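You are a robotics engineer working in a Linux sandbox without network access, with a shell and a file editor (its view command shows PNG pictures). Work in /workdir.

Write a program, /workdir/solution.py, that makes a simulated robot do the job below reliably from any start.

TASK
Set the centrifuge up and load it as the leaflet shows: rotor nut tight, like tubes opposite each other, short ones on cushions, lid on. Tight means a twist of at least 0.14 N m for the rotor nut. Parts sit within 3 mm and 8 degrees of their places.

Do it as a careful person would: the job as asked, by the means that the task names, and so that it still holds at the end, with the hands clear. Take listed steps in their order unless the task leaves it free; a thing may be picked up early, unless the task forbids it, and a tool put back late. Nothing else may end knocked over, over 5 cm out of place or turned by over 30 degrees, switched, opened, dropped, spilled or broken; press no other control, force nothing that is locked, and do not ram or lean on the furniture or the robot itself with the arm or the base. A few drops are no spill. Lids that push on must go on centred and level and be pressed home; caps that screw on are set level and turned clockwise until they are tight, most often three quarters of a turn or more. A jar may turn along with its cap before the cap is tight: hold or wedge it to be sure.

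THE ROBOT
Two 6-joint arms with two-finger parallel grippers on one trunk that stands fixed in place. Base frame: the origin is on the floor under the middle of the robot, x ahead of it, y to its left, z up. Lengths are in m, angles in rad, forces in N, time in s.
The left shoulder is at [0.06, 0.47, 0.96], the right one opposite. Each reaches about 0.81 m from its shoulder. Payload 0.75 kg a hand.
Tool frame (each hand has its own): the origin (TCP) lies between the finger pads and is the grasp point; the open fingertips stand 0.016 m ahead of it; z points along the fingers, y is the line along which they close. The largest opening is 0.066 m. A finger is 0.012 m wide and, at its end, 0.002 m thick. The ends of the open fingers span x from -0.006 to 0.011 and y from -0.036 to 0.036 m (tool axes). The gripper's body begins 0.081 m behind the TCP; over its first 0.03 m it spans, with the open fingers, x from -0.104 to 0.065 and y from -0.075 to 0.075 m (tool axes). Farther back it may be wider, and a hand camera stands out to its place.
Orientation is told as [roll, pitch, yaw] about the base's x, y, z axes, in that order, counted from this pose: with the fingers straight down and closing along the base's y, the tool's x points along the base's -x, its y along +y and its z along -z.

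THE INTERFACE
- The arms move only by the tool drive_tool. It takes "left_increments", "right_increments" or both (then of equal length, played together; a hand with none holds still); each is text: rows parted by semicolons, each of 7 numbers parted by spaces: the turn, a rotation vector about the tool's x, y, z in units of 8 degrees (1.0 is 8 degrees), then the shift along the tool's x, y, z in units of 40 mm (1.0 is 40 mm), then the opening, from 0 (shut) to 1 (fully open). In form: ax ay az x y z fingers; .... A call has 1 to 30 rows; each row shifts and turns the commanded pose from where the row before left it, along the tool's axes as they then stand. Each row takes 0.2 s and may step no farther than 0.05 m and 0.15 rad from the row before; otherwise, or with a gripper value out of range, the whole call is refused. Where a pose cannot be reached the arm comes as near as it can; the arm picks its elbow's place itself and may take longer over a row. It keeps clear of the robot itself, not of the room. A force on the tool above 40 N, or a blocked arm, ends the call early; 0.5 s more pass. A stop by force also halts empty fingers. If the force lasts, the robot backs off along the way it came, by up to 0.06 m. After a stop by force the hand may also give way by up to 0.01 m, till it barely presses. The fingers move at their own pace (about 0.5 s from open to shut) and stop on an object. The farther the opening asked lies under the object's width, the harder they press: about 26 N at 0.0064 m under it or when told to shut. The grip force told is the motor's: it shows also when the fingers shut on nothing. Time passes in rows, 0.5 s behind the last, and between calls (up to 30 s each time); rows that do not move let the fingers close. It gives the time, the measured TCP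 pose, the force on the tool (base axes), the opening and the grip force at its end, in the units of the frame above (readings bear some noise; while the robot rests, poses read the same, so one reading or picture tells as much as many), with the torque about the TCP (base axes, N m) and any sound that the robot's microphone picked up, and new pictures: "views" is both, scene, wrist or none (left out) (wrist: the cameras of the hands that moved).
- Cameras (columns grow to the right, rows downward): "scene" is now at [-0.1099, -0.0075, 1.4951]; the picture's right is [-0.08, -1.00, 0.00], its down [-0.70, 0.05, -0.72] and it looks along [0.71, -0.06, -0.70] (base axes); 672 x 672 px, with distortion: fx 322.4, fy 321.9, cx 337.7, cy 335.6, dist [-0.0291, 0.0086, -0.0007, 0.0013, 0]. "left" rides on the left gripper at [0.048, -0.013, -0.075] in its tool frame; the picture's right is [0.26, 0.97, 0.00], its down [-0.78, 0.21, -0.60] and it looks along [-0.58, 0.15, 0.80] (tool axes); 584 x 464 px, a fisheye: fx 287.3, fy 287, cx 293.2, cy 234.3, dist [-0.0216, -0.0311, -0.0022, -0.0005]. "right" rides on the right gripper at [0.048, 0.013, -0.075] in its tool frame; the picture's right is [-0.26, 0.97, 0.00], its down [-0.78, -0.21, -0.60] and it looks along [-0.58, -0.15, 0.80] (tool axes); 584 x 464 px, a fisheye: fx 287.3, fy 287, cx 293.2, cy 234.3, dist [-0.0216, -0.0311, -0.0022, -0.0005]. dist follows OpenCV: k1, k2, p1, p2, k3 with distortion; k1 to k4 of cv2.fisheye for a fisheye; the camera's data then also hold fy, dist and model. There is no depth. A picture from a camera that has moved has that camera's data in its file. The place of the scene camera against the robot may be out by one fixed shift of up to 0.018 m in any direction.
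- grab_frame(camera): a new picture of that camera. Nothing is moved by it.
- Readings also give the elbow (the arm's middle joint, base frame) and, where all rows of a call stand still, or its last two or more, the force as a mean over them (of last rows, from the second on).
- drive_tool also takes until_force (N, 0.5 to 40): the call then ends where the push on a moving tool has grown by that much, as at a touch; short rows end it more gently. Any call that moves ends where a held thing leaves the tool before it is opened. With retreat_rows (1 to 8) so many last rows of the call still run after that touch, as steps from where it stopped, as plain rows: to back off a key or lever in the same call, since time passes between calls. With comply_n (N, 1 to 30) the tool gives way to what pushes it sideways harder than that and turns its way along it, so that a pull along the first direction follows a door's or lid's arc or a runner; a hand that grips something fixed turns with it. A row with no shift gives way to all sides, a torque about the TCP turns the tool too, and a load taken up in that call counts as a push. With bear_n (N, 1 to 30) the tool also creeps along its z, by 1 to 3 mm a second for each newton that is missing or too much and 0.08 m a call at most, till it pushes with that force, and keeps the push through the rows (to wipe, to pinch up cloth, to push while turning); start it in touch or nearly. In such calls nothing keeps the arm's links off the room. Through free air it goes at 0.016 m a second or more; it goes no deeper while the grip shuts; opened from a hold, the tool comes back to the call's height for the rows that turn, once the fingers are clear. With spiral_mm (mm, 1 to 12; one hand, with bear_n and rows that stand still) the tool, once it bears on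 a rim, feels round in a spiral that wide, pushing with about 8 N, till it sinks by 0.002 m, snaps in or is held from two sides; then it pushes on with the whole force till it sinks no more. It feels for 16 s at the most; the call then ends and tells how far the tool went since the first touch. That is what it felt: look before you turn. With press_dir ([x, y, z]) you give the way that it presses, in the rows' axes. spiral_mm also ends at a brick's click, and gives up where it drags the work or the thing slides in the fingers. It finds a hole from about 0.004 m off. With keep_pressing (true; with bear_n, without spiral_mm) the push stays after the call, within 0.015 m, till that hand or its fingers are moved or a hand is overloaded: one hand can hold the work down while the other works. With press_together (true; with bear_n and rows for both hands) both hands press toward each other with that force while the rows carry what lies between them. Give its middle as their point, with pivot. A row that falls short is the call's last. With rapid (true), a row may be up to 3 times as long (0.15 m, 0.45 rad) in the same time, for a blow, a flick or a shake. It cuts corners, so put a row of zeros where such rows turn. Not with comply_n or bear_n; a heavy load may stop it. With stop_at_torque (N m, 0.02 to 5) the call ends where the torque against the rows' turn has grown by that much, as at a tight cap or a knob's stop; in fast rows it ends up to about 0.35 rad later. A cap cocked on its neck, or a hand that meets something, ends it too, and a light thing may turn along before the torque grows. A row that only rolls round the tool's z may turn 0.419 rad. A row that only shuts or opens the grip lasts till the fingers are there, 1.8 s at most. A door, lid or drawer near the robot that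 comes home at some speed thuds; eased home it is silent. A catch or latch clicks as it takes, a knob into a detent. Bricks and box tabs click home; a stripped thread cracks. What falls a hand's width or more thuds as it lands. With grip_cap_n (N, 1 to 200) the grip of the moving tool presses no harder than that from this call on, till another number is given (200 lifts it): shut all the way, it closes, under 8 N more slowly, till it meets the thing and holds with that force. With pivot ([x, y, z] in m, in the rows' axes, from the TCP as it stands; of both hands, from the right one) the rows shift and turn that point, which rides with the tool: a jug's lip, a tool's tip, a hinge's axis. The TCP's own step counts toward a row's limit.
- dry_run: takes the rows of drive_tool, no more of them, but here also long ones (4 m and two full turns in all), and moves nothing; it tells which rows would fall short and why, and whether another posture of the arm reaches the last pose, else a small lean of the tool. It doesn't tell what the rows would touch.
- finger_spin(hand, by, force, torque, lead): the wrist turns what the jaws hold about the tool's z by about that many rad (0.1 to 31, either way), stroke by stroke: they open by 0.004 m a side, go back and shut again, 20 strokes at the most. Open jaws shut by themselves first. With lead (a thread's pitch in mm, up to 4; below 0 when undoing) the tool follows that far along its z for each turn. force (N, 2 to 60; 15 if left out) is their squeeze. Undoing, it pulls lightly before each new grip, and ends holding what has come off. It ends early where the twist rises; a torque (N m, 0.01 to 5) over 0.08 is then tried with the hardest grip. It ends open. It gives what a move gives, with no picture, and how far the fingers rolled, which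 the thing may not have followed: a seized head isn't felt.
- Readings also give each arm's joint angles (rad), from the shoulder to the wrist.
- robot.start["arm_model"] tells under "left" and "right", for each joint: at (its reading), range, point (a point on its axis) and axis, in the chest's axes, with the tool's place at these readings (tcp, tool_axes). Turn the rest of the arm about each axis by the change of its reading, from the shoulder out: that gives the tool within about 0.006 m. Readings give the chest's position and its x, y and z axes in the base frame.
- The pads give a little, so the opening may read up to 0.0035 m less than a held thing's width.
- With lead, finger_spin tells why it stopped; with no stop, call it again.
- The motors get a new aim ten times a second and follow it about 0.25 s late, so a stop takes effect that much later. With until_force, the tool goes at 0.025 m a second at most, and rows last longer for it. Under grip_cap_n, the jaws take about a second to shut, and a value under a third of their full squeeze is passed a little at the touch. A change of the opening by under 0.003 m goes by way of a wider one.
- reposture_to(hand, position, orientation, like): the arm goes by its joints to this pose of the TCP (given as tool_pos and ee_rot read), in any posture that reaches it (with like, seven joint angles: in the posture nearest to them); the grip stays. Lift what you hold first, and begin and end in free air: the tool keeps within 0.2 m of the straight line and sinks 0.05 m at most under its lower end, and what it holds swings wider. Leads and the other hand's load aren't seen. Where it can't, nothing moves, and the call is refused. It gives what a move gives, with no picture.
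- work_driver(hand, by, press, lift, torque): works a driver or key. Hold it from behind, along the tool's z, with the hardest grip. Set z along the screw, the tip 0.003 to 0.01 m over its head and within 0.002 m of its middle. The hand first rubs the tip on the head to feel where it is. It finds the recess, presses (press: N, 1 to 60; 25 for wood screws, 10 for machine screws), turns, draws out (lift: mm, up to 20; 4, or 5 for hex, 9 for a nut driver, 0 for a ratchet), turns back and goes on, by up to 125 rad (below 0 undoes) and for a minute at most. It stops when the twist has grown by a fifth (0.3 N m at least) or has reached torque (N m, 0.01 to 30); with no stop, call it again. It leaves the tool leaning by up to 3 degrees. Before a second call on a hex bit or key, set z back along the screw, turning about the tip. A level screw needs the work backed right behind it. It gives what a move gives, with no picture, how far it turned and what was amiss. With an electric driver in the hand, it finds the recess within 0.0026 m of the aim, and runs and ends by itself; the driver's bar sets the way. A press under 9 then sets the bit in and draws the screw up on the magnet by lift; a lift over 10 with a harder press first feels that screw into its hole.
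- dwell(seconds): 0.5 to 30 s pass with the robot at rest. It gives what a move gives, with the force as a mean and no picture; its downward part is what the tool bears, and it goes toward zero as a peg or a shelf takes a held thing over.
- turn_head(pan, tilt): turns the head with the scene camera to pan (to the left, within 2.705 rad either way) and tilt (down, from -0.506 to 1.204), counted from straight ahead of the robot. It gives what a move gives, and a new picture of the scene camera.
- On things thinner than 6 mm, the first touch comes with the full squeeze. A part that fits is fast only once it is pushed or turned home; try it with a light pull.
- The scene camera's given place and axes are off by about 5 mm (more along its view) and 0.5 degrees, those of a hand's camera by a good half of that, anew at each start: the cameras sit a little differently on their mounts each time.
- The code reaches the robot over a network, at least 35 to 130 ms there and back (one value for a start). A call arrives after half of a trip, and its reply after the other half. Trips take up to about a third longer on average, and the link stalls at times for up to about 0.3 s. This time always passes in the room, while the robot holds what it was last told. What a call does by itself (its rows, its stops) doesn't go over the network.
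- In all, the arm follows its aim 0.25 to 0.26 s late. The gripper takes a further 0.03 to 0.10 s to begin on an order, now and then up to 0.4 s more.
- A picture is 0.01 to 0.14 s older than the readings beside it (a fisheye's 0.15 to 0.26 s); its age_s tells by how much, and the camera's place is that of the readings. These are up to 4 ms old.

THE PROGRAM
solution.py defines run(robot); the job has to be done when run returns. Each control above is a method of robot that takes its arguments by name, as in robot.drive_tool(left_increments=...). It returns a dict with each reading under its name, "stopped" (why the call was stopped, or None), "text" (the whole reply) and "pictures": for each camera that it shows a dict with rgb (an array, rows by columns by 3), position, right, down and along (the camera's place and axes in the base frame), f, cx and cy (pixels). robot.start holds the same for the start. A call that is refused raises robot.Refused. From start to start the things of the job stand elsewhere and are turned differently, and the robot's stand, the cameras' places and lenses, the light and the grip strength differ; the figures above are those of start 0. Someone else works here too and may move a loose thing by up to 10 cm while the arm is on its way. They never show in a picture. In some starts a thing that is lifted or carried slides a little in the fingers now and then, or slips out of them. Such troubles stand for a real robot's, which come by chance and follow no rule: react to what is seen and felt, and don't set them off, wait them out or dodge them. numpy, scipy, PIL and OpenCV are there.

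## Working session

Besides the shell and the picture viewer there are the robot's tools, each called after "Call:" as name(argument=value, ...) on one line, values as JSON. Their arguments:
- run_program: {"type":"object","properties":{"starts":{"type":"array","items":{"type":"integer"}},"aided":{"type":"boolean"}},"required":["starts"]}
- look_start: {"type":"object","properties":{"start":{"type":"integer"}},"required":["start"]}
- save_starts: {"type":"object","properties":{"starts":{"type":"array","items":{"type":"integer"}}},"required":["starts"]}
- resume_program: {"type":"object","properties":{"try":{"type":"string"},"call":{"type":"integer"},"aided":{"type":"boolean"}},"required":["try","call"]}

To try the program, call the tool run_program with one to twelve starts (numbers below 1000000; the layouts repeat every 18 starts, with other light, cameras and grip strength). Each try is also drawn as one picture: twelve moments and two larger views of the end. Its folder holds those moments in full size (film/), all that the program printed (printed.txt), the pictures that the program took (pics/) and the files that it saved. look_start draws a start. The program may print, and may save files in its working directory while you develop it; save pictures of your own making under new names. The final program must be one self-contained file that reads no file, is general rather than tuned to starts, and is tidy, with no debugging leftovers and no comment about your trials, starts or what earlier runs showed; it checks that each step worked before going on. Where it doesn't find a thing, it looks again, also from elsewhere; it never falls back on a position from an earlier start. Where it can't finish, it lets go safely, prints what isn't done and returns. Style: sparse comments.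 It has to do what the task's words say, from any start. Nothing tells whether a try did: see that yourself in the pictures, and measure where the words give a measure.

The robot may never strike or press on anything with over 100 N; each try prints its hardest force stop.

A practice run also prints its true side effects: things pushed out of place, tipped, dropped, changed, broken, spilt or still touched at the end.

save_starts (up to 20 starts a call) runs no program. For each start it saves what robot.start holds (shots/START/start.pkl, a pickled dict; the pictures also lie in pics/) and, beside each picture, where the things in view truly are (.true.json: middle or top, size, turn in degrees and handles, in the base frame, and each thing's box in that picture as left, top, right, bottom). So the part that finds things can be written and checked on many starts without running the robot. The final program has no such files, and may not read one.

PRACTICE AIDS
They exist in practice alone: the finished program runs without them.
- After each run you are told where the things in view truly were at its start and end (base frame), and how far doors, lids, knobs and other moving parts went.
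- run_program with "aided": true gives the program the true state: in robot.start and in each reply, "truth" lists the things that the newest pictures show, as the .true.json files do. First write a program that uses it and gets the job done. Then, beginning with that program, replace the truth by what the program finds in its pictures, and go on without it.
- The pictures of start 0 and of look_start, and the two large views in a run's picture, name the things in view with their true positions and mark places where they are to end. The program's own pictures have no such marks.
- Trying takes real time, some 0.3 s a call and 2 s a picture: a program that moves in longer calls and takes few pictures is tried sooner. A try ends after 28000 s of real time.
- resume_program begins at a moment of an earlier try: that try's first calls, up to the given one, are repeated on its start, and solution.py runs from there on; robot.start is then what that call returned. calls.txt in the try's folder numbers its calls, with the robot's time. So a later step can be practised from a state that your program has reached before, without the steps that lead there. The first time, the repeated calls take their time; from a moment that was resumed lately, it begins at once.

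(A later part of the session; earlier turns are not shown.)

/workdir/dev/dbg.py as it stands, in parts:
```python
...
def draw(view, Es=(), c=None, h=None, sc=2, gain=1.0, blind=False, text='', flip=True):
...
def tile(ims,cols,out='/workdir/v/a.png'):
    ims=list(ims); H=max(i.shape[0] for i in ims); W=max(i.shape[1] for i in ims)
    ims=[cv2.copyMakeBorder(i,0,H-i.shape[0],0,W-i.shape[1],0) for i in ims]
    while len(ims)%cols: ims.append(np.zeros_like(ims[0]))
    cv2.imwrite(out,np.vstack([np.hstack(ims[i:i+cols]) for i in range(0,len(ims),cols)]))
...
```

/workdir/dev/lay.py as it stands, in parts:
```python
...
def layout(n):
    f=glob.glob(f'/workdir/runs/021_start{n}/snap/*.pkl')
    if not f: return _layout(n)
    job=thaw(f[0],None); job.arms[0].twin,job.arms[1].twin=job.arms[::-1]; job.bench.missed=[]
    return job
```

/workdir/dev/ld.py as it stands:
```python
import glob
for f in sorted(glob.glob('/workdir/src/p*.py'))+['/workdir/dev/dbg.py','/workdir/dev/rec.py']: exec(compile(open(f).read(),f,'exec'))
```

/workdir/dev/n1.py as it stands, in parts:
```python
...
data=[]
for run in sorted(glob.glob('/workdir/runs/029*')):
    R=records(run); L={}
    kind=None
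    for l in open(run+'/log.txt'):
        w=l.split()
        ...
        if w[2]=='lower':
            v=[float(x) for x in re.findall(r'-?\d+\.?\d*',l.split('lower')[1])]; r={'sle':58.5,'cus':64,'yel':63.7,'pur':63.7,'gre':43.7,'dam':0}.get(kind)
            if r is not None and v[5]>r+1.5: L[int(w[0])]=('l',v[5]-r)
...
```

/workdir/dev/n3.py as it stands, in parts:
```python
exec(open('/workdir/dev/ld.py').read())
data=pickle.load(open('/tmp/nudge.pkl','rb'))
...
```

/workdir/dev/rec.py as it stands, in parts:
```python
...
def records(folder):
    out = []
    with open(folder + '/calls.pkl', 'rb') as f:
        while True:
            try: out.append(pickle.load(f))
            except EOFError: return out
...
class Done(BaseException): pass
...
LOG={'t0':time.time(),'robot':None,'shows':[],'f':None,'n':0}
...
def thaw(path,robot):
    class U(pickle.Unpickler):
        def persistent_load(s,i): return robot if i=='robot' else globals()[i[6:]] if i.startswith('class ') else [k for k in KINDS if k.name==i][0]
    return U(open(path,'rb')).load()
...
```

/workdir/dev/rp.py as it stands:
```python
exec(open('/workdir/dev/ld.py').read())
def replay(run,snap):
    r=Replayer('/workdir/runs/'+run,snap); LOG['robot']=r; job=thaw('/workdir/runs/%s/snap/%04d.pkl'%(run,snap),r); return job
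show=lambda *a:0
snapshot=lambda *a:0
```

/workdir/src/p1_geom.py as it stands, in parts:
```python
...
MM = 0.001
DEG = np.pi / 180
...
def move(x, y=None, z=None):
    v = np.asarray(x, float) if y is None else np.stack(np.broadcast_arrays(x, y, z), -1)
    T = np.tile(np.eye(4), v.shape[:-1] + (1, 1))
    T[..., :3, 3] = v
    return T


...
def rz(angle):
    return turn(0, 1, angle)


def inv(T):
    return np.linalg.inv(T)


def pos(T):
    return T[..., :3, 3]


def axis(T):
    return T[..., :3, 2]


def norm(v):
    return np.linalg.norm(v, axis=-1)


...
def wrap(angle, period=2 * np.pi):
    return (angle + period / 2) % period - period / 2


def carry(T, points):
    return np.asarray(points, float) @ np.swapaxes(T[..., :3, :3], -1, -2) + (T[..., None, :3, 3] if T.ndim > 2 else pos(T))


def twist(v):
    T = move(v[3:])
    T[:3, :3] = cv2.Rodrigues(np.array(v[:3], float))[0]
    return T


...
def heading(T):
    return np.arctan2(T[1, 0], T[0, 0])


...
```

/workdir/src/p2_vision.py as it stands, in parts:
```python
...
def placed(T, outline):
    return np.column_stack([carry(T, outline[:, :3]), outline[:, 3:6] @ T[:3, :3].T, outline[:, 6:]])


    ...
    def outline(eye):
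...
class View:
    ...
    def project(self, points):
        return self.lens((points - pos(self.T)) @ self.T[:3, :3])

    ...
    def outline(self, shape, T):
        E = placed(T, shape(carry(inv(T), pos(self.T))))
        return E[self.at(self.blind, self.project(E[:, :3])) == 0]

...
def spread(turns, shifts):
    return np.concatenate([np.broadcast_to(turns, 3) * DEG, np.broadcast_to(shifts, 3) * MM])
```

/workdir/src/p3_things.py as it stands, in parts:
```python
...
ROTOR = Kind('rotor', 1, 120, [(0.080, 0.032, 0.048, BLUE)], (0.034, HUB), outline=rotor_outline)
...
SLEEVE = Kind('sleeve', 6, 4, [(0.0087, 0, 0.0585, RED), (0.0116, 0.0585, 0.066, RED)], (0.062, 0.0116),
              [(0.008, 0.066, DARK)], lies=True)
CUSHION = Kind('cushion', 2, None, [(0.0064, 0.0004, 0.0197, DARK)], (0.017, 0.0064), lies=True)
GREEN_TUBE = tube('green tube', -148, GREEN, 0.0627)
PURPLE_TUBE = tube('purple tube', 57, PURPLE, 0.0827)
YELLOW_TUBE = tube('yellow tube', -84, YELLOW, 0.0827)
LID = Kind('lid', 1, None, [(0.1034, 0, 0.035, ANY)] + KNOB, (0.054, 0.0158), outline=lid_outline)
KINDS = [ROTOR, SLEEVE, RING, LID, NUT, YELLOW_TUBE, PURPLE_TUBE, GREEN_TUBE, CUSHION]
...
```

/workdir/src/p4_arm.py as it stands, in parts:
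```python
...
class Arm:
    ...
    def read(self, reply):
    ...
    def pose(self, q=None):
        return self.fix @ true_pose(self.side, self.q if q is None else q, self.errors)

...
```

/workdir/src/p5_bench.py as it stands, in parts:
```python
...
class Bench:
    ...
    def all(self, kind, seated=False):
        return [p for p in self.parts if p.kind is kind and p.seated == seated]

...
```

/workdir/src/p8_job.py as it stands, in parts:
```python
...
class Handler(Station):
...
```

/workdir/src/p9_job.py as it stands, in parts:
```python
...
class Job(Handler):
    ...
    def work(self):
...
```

```bash
cd /workdir && cat > dev/n4.py <<'EOF'
exec(open('/workdir/dev/ld.py').read())
import re
run=glob.glob('/workdir/runs/'+sys.argv[1]+'*')[0]; R=records(run)
snaps=sorted(glob.glob(run+'/snap/*.pkl')); job=thaw(snaps[-1],None); seats=job.seats
rotor=seats['rotor'][0].part
tr=[t for r in R[300:] for t in (r[2].get('truth') or []) if t['name']=='rotor'][-1]
off=np.array([*tr['centre'][:2],0])-pos(rotor.T)*[1,1,0]; dyaw=wrap(np.radians(tr['yaw'])-heading(rotor.T),60*DEG); print('off',off/MM,dyaw/DEG,rotor.T[2,3])
F=move(pos(rotor.T))@rz(-0*dyaw)@move(-pos(rotor.T)-off)
names={'sle':'sleeve','yel':'yellow','pur':'purple','gre':'green','cus':'cushion'}; kinds={'sle':SLEEVE,'yel':YELLOW_TUBE,'pur':PURPLE_TUBE,'gre':GREEN_TUBE,'cus':CUSHION}
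k=None;h=0
for l in open(run+'/log.txt'):
    w=l.split()
    if len(w)<3 or not w[0].isdigit(): continue
    n=int(w[0])
    if w[2]=='options':
        k=w[3][:3]; p=np.array(eval(l[l.index("', [")+3:].split(')')[0])) if "', [" in l else None
        cand=[s for v in seats.values() if isinstance(v,list) for s in v if k in kinds and s.kind is kinds[k]]
        seat=min(cand,key=lambda s:norm(pos(s.pose())-p)) if cand else None; h=0
    if w[2]=='TROUBLE': seat=None
    if k in kinds and seat and w[2]=='held':
        h+=1
        if h>int(sys.argv[2]): continue
        v=np.array([float(x) for x in re.findall(r'-?\d+\.?\d*',l.split('to seat')[1])]); T=twist(v*spread(1,1))
        mid=carry(T,[0,0,kinds[k].length/2])
        c=[(carry(inv(seat.pose())@F,t['centre']),t) for t in (R[n][2].get('truth') or [])+(R[n-1][2].get('truth') or []) if names[k] in t['name']]
        if c:
            c,t=min(c,key=lambda c:norm(c[0]-mid)); hole=round(heading(inv(rotor.T)@seat.pose())/DEG/60)%6
            print(k,n,'hole',hole,w[3],l.split('[')[1].split(']')[0].ljust(7),'true-est',((c-mid)/MM).round(1),'tilt',t['tilt'],'%.0f'%(np.arccos(axis(seat.pose()@T)[2])/DEG))
EOF
for s in 20 24 25; do python3 dev/n4.py 029_start$s 1; done
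```

```text
off [-2.69 -2.35  0.  ] 0.7772786806086863 0.7924058177752314
sle 385 hole 5 0.86 64, 49  true-est [ 0.2  0.1 -1.9] tilt 30 30
sle 418 hole 4 0.71 69, 47  true-est [ 0.7  0.3 -1.3] tilt 31 31
sle 497 hole 3 0.67 74, 47  true-est [-2.1  0.4 -2.1] tilt 29 28
sle 626 hole 0 0.76 78      true-est [-2.5 -2.  -4. ] tilt 30 32
sle 743 hole 3 0.77 77, 47  true-est [-3.1 -0.5 -3.3] tilt 29 31
sle 866 hole 1 0.71 81, 38  true-est [-0.6  0.  -0.4] tilt 30 30
sle 935 hole 2 0.69 80, 51  true-est [-1.2  0.3 -0.7] tilt 29 29
cus 979 hole 3 0.93 15, 0   true-est [-0.2  0.2 -3.1] tilt 28 32
cus 1009 hole 5 0.63 14, 16  true-est [-0.1  2.   0.1] tilt 32 29
yel 1036 hole 5 0.67 59, 52  true-est [ 1.2 -0.  -0.5] tilt 31 32
pur 1072 hole 4 0.80 66      true-est [ 4.   2.6 -0.9] tilt 35 30
gre 1196 hole 3 0.74 52, 39  true-est [  86.2  428.3 -149.2] tilt 0 30
pur 1227 hole 4 0.58 65, 54  true-est [ 7.   2.  -0.5] tilt 34 29
pur 1389 hole 4 0.71 65, 46  true-est [-0.6 -0.6 -0.6] tilt 30 29
pur 1429 hole 5 0.67 67, 59  true-est [ 2.3  1.6 -1.2] tilt 32 32
yel 1514 hole 5 0.64 67, 38  true-est [ 0.3  2.8 -1.5] tilt 26 25
gre 1550 hole 5 0.75 56, 39  true-est [1.1 0.7 1.4] tilt 32 31
yel 1580 hole 5 0.71 67, 58  true-est [-0.2  0.2 -0.5] tilt 33 33
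off [ 6.56 -2.13  0.  ] -3.525674121264127 0.7922879359422308
sle 291 hole 5 0.67 72, 51  true-est [ 0.8  1.  -1.9] tilt 25 25
sle 324 hole 4 0.61 69, 49  true-est [-0.3  0.5 -0.9] tilt 30 31
sle 372 hole 0 0.79 68      true-est [ 0.9  0.8 -2.9] tilt 30 30
sle 504 hole 0 0.80 74      true-est [ 1.8 -3.4 -2.9] tilt 30 29
sle 536 hole 1 0.71 80      true-est [-2.4 -5.1 -2.5] tilt 31 32
sle 579 hole 2 0.66 79, 48  true-est [-0.7  0.2 -2.6] tilt 30 28
sle 640 hole 3 0.67 66      true-est [-7.  -1.7 -2.1] tilt 36 36
sle 793 hole 3 0.63 69, 48  true-est [-0.7  0.9 -0.8] tilt 32 32
cus 863 hole 5 0.87 13      true-est [ 0.5 -0.5 -0.6] tilt 29 32
cus 954 hole 5 0.75 16, 0   true-est [1.  0.5 2.1] tilt 30 32
cus 984 hole 0 0.68 22      true-est [-2.9 -3.  -0.9] tilt 157 30
gre 1008 hole 5 0.66 45, 40  true-est [ 0.5  0.  -0.9] tilt 28 30
yel 1038 hole 5 0.61 57, 65  true-est [ 1.1 -0.1  2.4] tilt 34 33
pur 1073 hole 5 0.67 63, 62  true-est [ 2.3 -0.3 -0.9] tilt 29 29
pur 1104 hole 5 0.68 63      true-est [ 2.1 -2.1  0.5] tilt 34 31
yel 1150 hole 5 0.67 67, 41  true-est [-0.8 -0.  -2.2] tilt 26 26
gre 1182 hole 0 0.85 57, 44  true-est [-0.8  0.5  0.7] tilt 32 30
off [ 2.09 -1.51  0.  ] -2.1382255523200295 0.7923635343407216
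sle 310 hole 5 0.77 73, 51  true-est [ 0.4  0.  -1.9] tilt 30 31
sle 341 hole 4 0.70 75, 49  true-est [-0.3  0.6 -1.3] tilt 30 30
sle 423 hole 0 0.72 79      true-est [-2.7 -2.5 -3.3] tilt 31 33
sle 550 hole 0 0.71 78      true-est [-1.2 -3.9 -3.4] tilt 30 30
sle 674 hole 0 0.79 77      true-est [-2.6 -3.8 -3.6] tilt 30 32
sle 788 hole 0 0.63 78      true-est [-1.8 -3.2 -4.6] tilt 31 28
sle 921 hole 0 0.58 79      true-est [-1.3 -0.6 -2.6] tilt 30 29
sle 951 hole 3 0.72 80, 47  true-est [-0.8 -0.3 -1.1] tilt 34 33
sle 1036 hole 1 0.77 83, 34  true-est [-2.  -0.2 -1.3] tilt 32 33
sle 1158 hole 1 0.61 79, 22  true-est [ 0.4 -1.2 -0.7] tilt 30 30
sle 1206 hole 2 0.69 66, 57  true-est [-0.7 -0.3 -0.9] tilt 31 31
cus 1238 hole 2 0.80 15, 0   true-est [ 1.2 -1.4 -0.3] tilt 31 29
cus 1279 hole 5 0.90 15, 14  true-est [ 0.2  0.  -0.5] tilt 32 29
yel 1315 hole 5 0.72 55, 53  true-est [ 2.3  0.3 -0.5] tilt 29 30
pur 1348 hole 5 0.70 60      true-est [-0.1  2.5 -2.4] tilt 30 29
pur 1385 hole 0 0.77 63, 61  true-est [1.  0.9 1.2] tilt 33 33
gre 1448 hole 2 0.68 51, 46  true-est [-198.1  -25.5 -174.4] tilt 0 31
yel 1477 hole 5 0.82 67      true-est [ 4.2 -8.5  4.2] tilt 38 31
gre 1621 hole 5 0.89 55, 44  true-est [0.8 0.6 0.7] tilt 31 30
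gre 1752 hole 5 0.84 51, 39  true-est [ 1.  -0.5  0.2] tilt 32 31
yel 1808 hole 5 0.75 69, 61  true-est [ 1.6  1.1 -0.5] tilt 32 32
yel 1944 hole 5 0.75 70, 50  true-est [-2.7 -3.7 -0.3] tilt 29 30
yel 2061 hole 5 0.72 63, 60  true-est [-1.8 -2.2  0.2] tilt 32 31
```

```bash
cd /workdir && for n in 310 341 423 550 674 921; do grep "^ *$n .*anchor" runs/029_start25/log.txt; done; cat > dev/n5.py <<'EOF'
exec(open('/workdir/dev/rp.py').read())
run,snap=sys.argv[1],int(sys.argv[2]); stop=int(sys.argv[3])
job=replay(run,snap); job.arms[0].twin,job.arms[1].twin=job.arms[::-1]
ims=[]
def show(tag,view,shape,T):
    if LOG['robot'].n==stop and tag in('anchor','held'):
        E=view.outline(shape,T); ims.append(draw(view,[E],sc=1.6,blind=tag=='anchor',gain=1.3,text=tag))
def note(*a):
    if LOG['robot'].n>stop: raise Done()
    if LOG['robot'].n==stop: print(*a)
try: job.work()
except Done as e: print(e)
tile(ims[:2],2)
EOF
ls runs/029_start25/snap | head -12 | tr '\n' ' '; python3 dev/n5.py 029_start25 410 423
```

```text
310  905   anchor left 0.94 261 [ 0.1  0.2 -0.   0.8 -1.1 -0.1]
310  905   anchor right 0.92 292 [ 0.2  0.  -0.   0.1  0.4  0.2]
341  988   anchor left 0.84 265 [ 0.7 -1.2  0.6  4.5  0.7 -0.1]
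341  988   anchor right 0.88 278 [ 0.2 -0.3  0.4  0.8  0.5  0.6]
423 1223   anchor left 0.95 262 [ 0.2  0.5 -0.9 -0.8 -1.4  1. ]
550 1713   anchor left 0.88 263 [-1.5 -1.5  3.5  3.1 -4.   0.9]
674 2125   anchor left 0.87 257 [-1.3 -1.5  3.4  2.9 -3.6  0.6]
921 3128   anchor left 0.95 264 [ 0.2  0.9 -1.1 -2.1 -1.5  0.4]
0058.pkl 0083.pkl 0118.pkl 0151.pkl 0183.pkl 0296.pkl 0327.pkl 0410.pkl 0937.pkl 1021.pkl 1192.pkl 1224.pkl   anchor left 0.95 262 [ 0.2  0.5 -0.9 -0.8 -1.4  1. ]
  slid 0.72 0.59 [ 0.  -2.6 -0.  -1.3  0.1  1.8]
  held 0.72 [79] [-0.3  3.1  0.1  1.2 -0.2 -1.9] to seat [   3.6   -0.9 -135.7    3.2    1.6   81.8]
```

View /workdir/v/a.png

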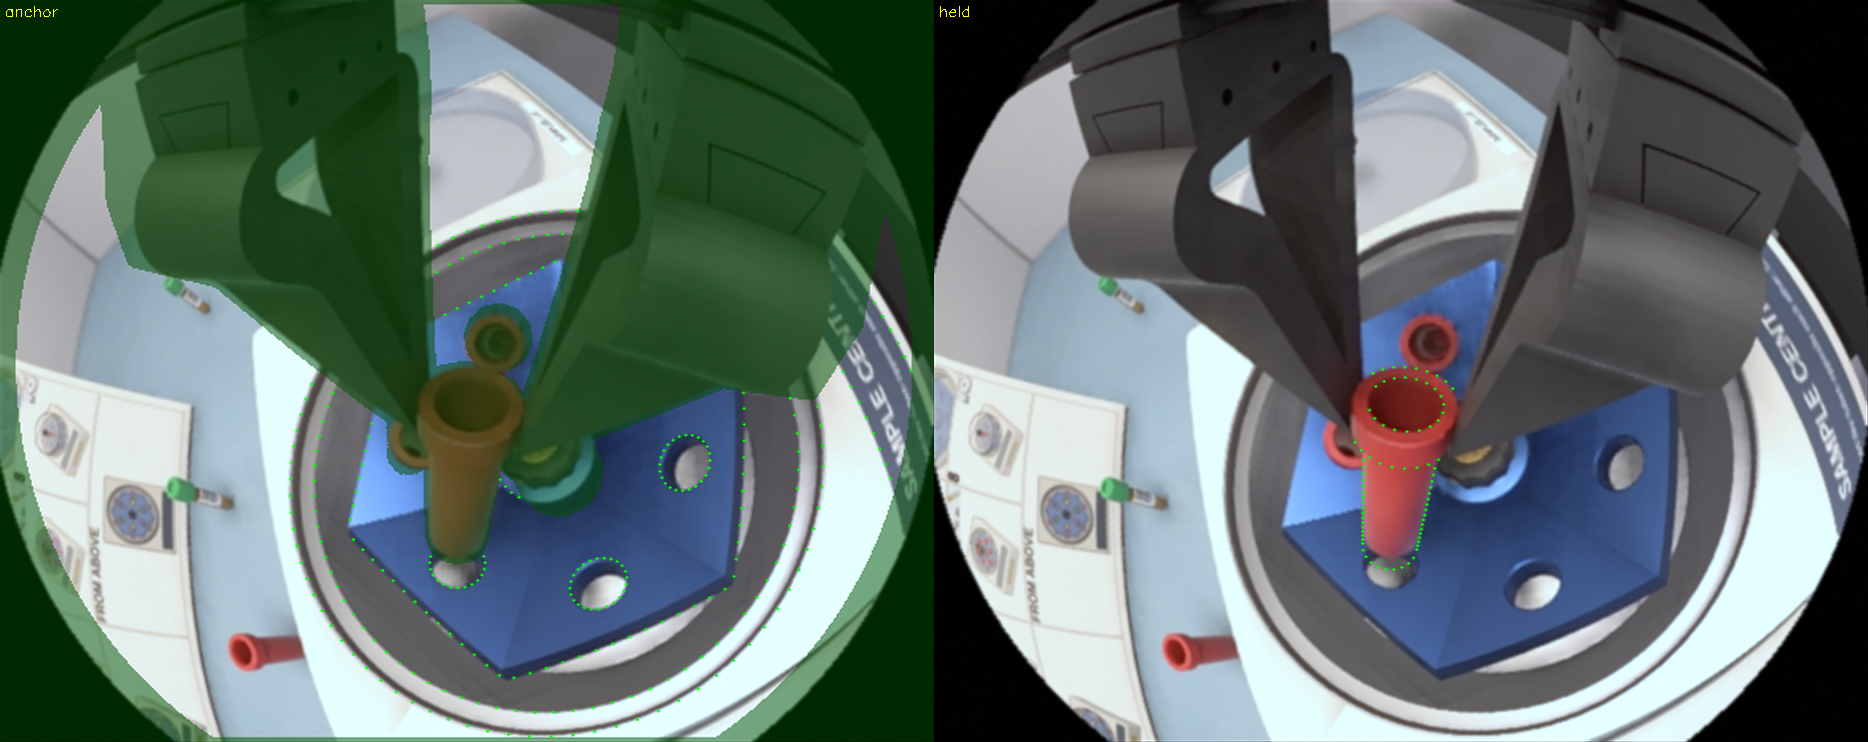

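```bash
cd /workdir && mkdir -p /tmp/ms && cat > dev/n6.py <<'EOF'
exec(open('/workdir/dev/rp.py').read())
run=sys.argv[1]; note=lambda *a:0
snaps=sorted(int(f[-8:-4]) for f in glob.glob('/workdir/runs/%s/snap/*.pkl'%run))
job=replay(run,int(sys.argv[2])); job.arms[0].twin,job.arms[1].twin=job.arms[::-1]; R=LOG['robot'].log
tr=[t for r in R[300:] for t in (r[2].get('truth') or []) if t['name']=='rotor'][-1]
old=Handler.find_held; count={}
def hook(self,arm,views,seat):
    n=LOG['robot'].n; T=old(self,arm,views,seat); key=(id(arm.held),id(arm.source)); count[key]=count.get(key,0)+1; keep.append(arm.source)
    vs=[]
    for v in views:
        v=copy.copy(v); v.rgb=v.rgb.astype(np.float16); v.slopes=None; v.patches={}; v.own=v.arm is arm; v.side=v.arm.side; v.arm=None; vs.append(v)
    rotor=self.bench.all(ROTOR,True)
    if count[key]<=3:
        pickle.dump(dict(run=run,n=n,kind=arm.held.kind.name,nth=count[key],prior=arm.held.T,old=T,tool=arm.pose(),views=vs,seat=seat.pose(),sunk=seat.sunk,stop=isinstance(seat,Stopover),rim=seat.rims[0],
          truth=(R[n][2].get('truth') or [])+(R[n-1][2].get('truth') or []),off=np.array([*tr['centre'][:2],0])-pos(rotor[0].T)*[1,1,0] if rotor else None,opening=arm.opening),open('/tmp/ms/%s_%04d.pkl'%(run[-2:],n),'wb'))
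    return T
keep=[]; Handler.find_held=hook
try: job.work()
except (Done,Trouble) as e: print('ended',e,LOG['robot'].n)
EOF
ls runs/029_start20/snap runs/029_start24/snap | head -30 | tr '\n' ' '; (python3 dev/n6.py 029_start25 296 > /tmp/o25 & python3 dev/n6.py 029_start24 277 > /tmp/o24; python3 dev/n6.py 029_start20 372 > /tmp/o20; wait); tail -qn1 /tmp/o2?; ls /tmp/ms | wc -l; du -sh /tmp/ms
```

```text
runs/029_start20/snap: 0056.pkl 0114.pkl 0152.pkl 0194.pkl 0231.pkl 0264.pkl 0372.pkl 0404.pkl 0484.pkl 0729.pkl 0848.pkl 0918.pkl 0964.pkl 0996.pkl 1022.pkl 1059.pkl 1213.pkl 1407.pkl 1500.pkl 1566.pkl 1598.pkl 1627.pkl  runs/029_start24/snap: 0057.pkl 0096.pkl 0131.pkl 0161.pkl 0277.pkl the yellow tube is not where it was
the cushion is not where it was
ended the yellow tube could not be held over its place 2160
155
479M	/tmp/ms
```

```bash
cd /workdir && cat > dev/ms.py <<'EOF'
exec(open('/workdir/dev/ld.py').read())
KN={k.name:k for k in KINDS}
def load(pat='*'):
    for f in sorted(glob.glob('/tmp/ms/%s.pkl'%pat)):
        d=pickle.load(open(f,'rb')); d['k']=KN[d['kind']]; d['id']=f[8:-4]
        for v in d['views']: v.rgb=v.rgb.astype(np.float32)
        mid=carry(d['old'],[0,0,d['k'].length/2]); c=[(np.array(t['centre'])-d['off'],t) for t in d['truth'] if d['kind'].split()[0] in t['name']] if d['off'] is not None else []
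        d['c'],d['t']=min(c,key=lambda c:norm(c[0]-mid)) if c else (None,None)
        if c and norm(d['c']-mid)>0.02: d['c']=None
        yield d
def crop(v,shape,T,text,size=380,extra=()):
    E=placed(T,shape(carry(inv(T),pos(v.T)))); uv=v.project(E[:,:3]); c=(uv.min(0)+uv.max(0))/2; h=int(max(40,np.ptp(uv,axis=0).max()/2+14))
    return draw(v,[E,*extra],c=c.astype(int),h=h,sc=size/2/h,text=text,gain=1.3)
EOF
cat > /tmp/a.py <<'EOF'
exec(open('/workdir/dev/ms.py').read())
ims=[]
for d in load():
    if d['nth']==1 and 'tube' in d['kind'] and d['id'][:2] in('20','24') and not d['stop']:
        for v in d['views']: ims.append(crop(v,d['k'].outline,d['old'],d['id'],310))
tile(ims[:24],6)
EOF
python3 /tmp/a.py
```

```text
(no output)
```

View /workdir/v/a.png

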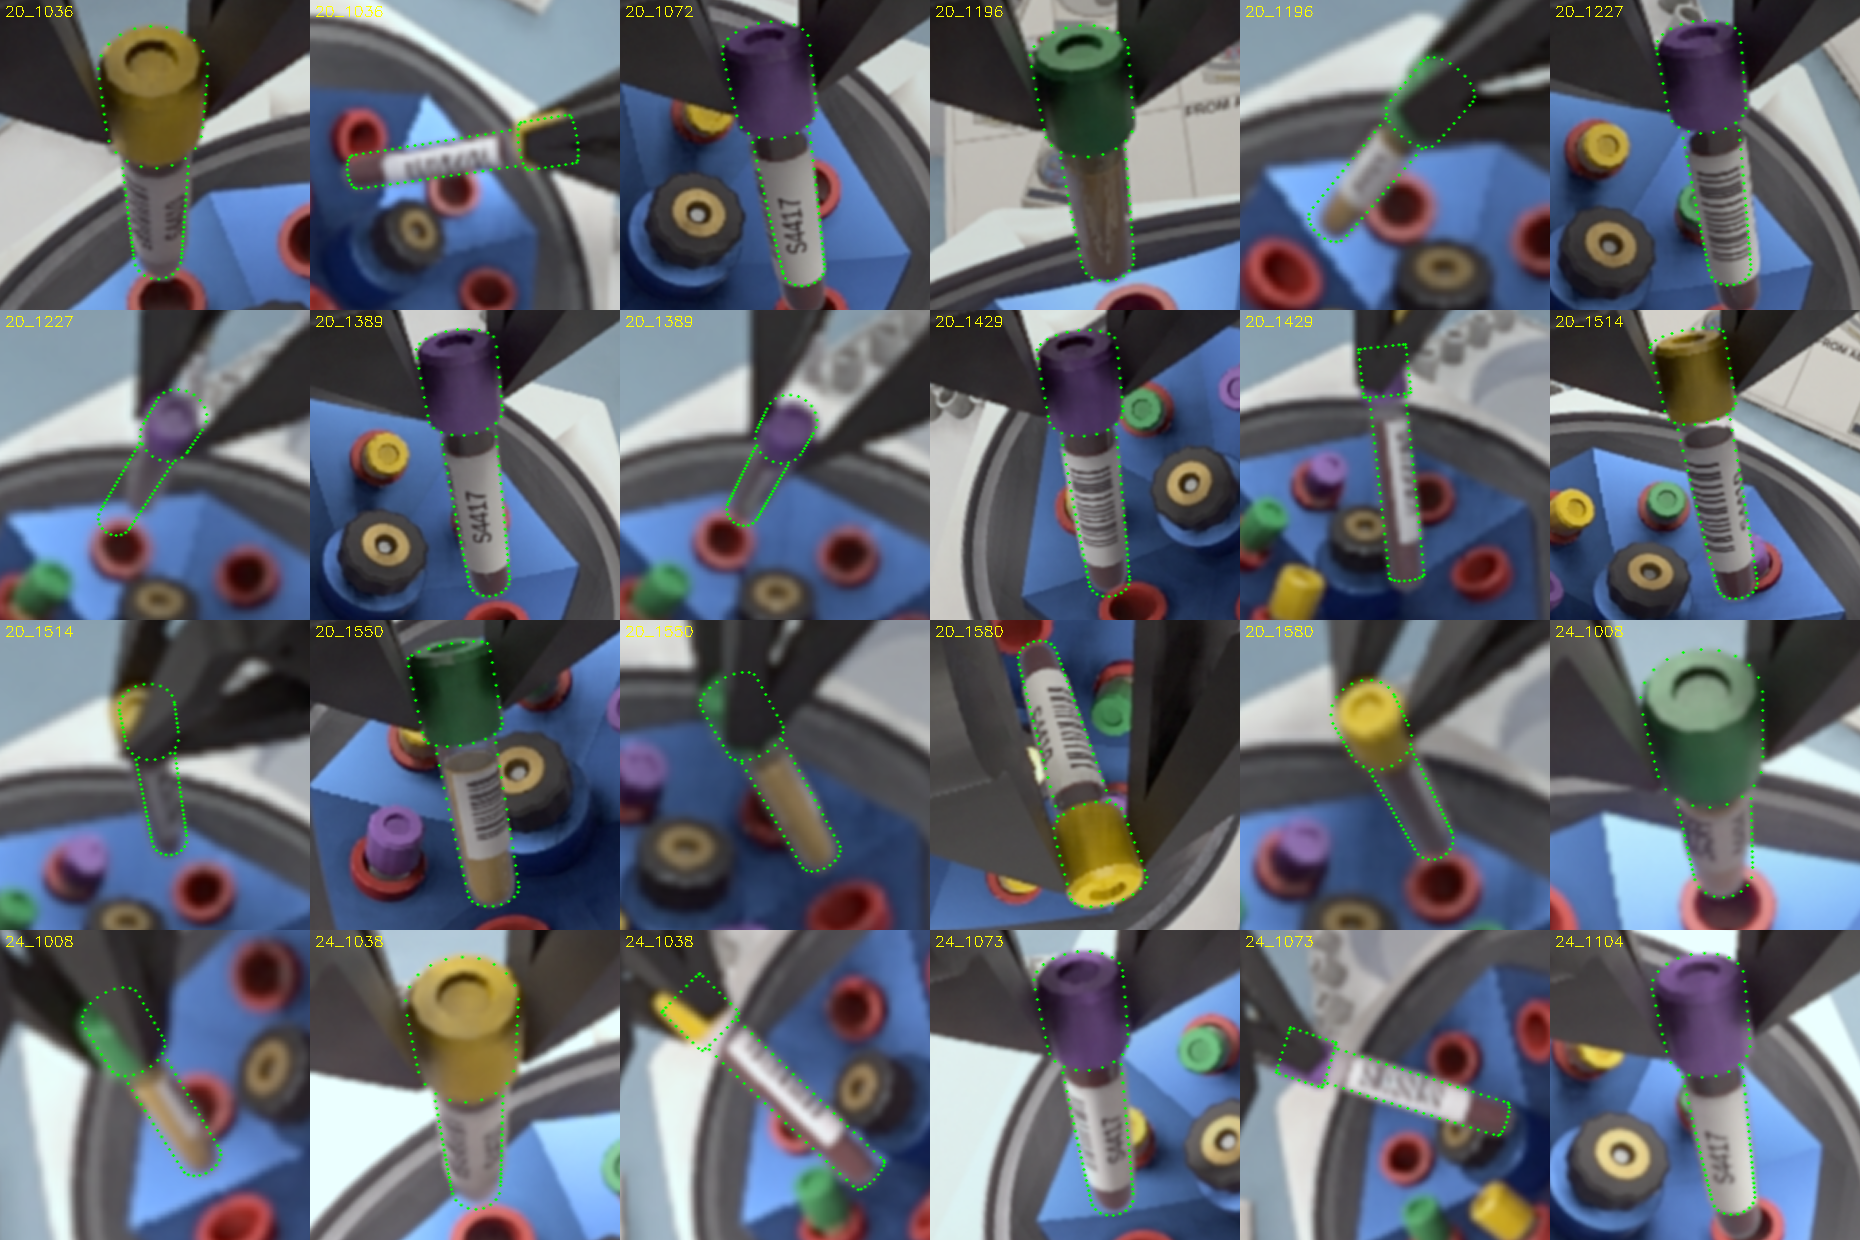

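```bash
cd /workdir && cat > /tmp/a.py <<'EOF'
exec(open('/workdir/dev/ms.py').read())
for d in load():
    if d['nth']==1 and not d['stop'] and d['c'] is not None and d['k'] not in (LID,):
        m=[0,0,d['k'].length/2]; Rt=d['tool'][:3,:3]; z=axis(inv(d['tool'])@d['prior'])
        print(d['id'],d['kind'][:3],len(d['views']),'%3.0f'%np.degrees(np.arctan2(-z[0],-z[2])),'prior',((d['c']-carry(d['prior'],m))@Rt/MM).round(1),'%.0f'%(d['t']['tilt']-np.degrees(np.arccos(axis(d['prior'])[2]))),'fit',((d['c']-carry(d['old'],m))@Rt/MM).round(1))
EOF
python3 /tmp/a.py | sort -k2,2 -s | paste - - | column -t -s$'\t'
```

```text
bash: column: command not found
```

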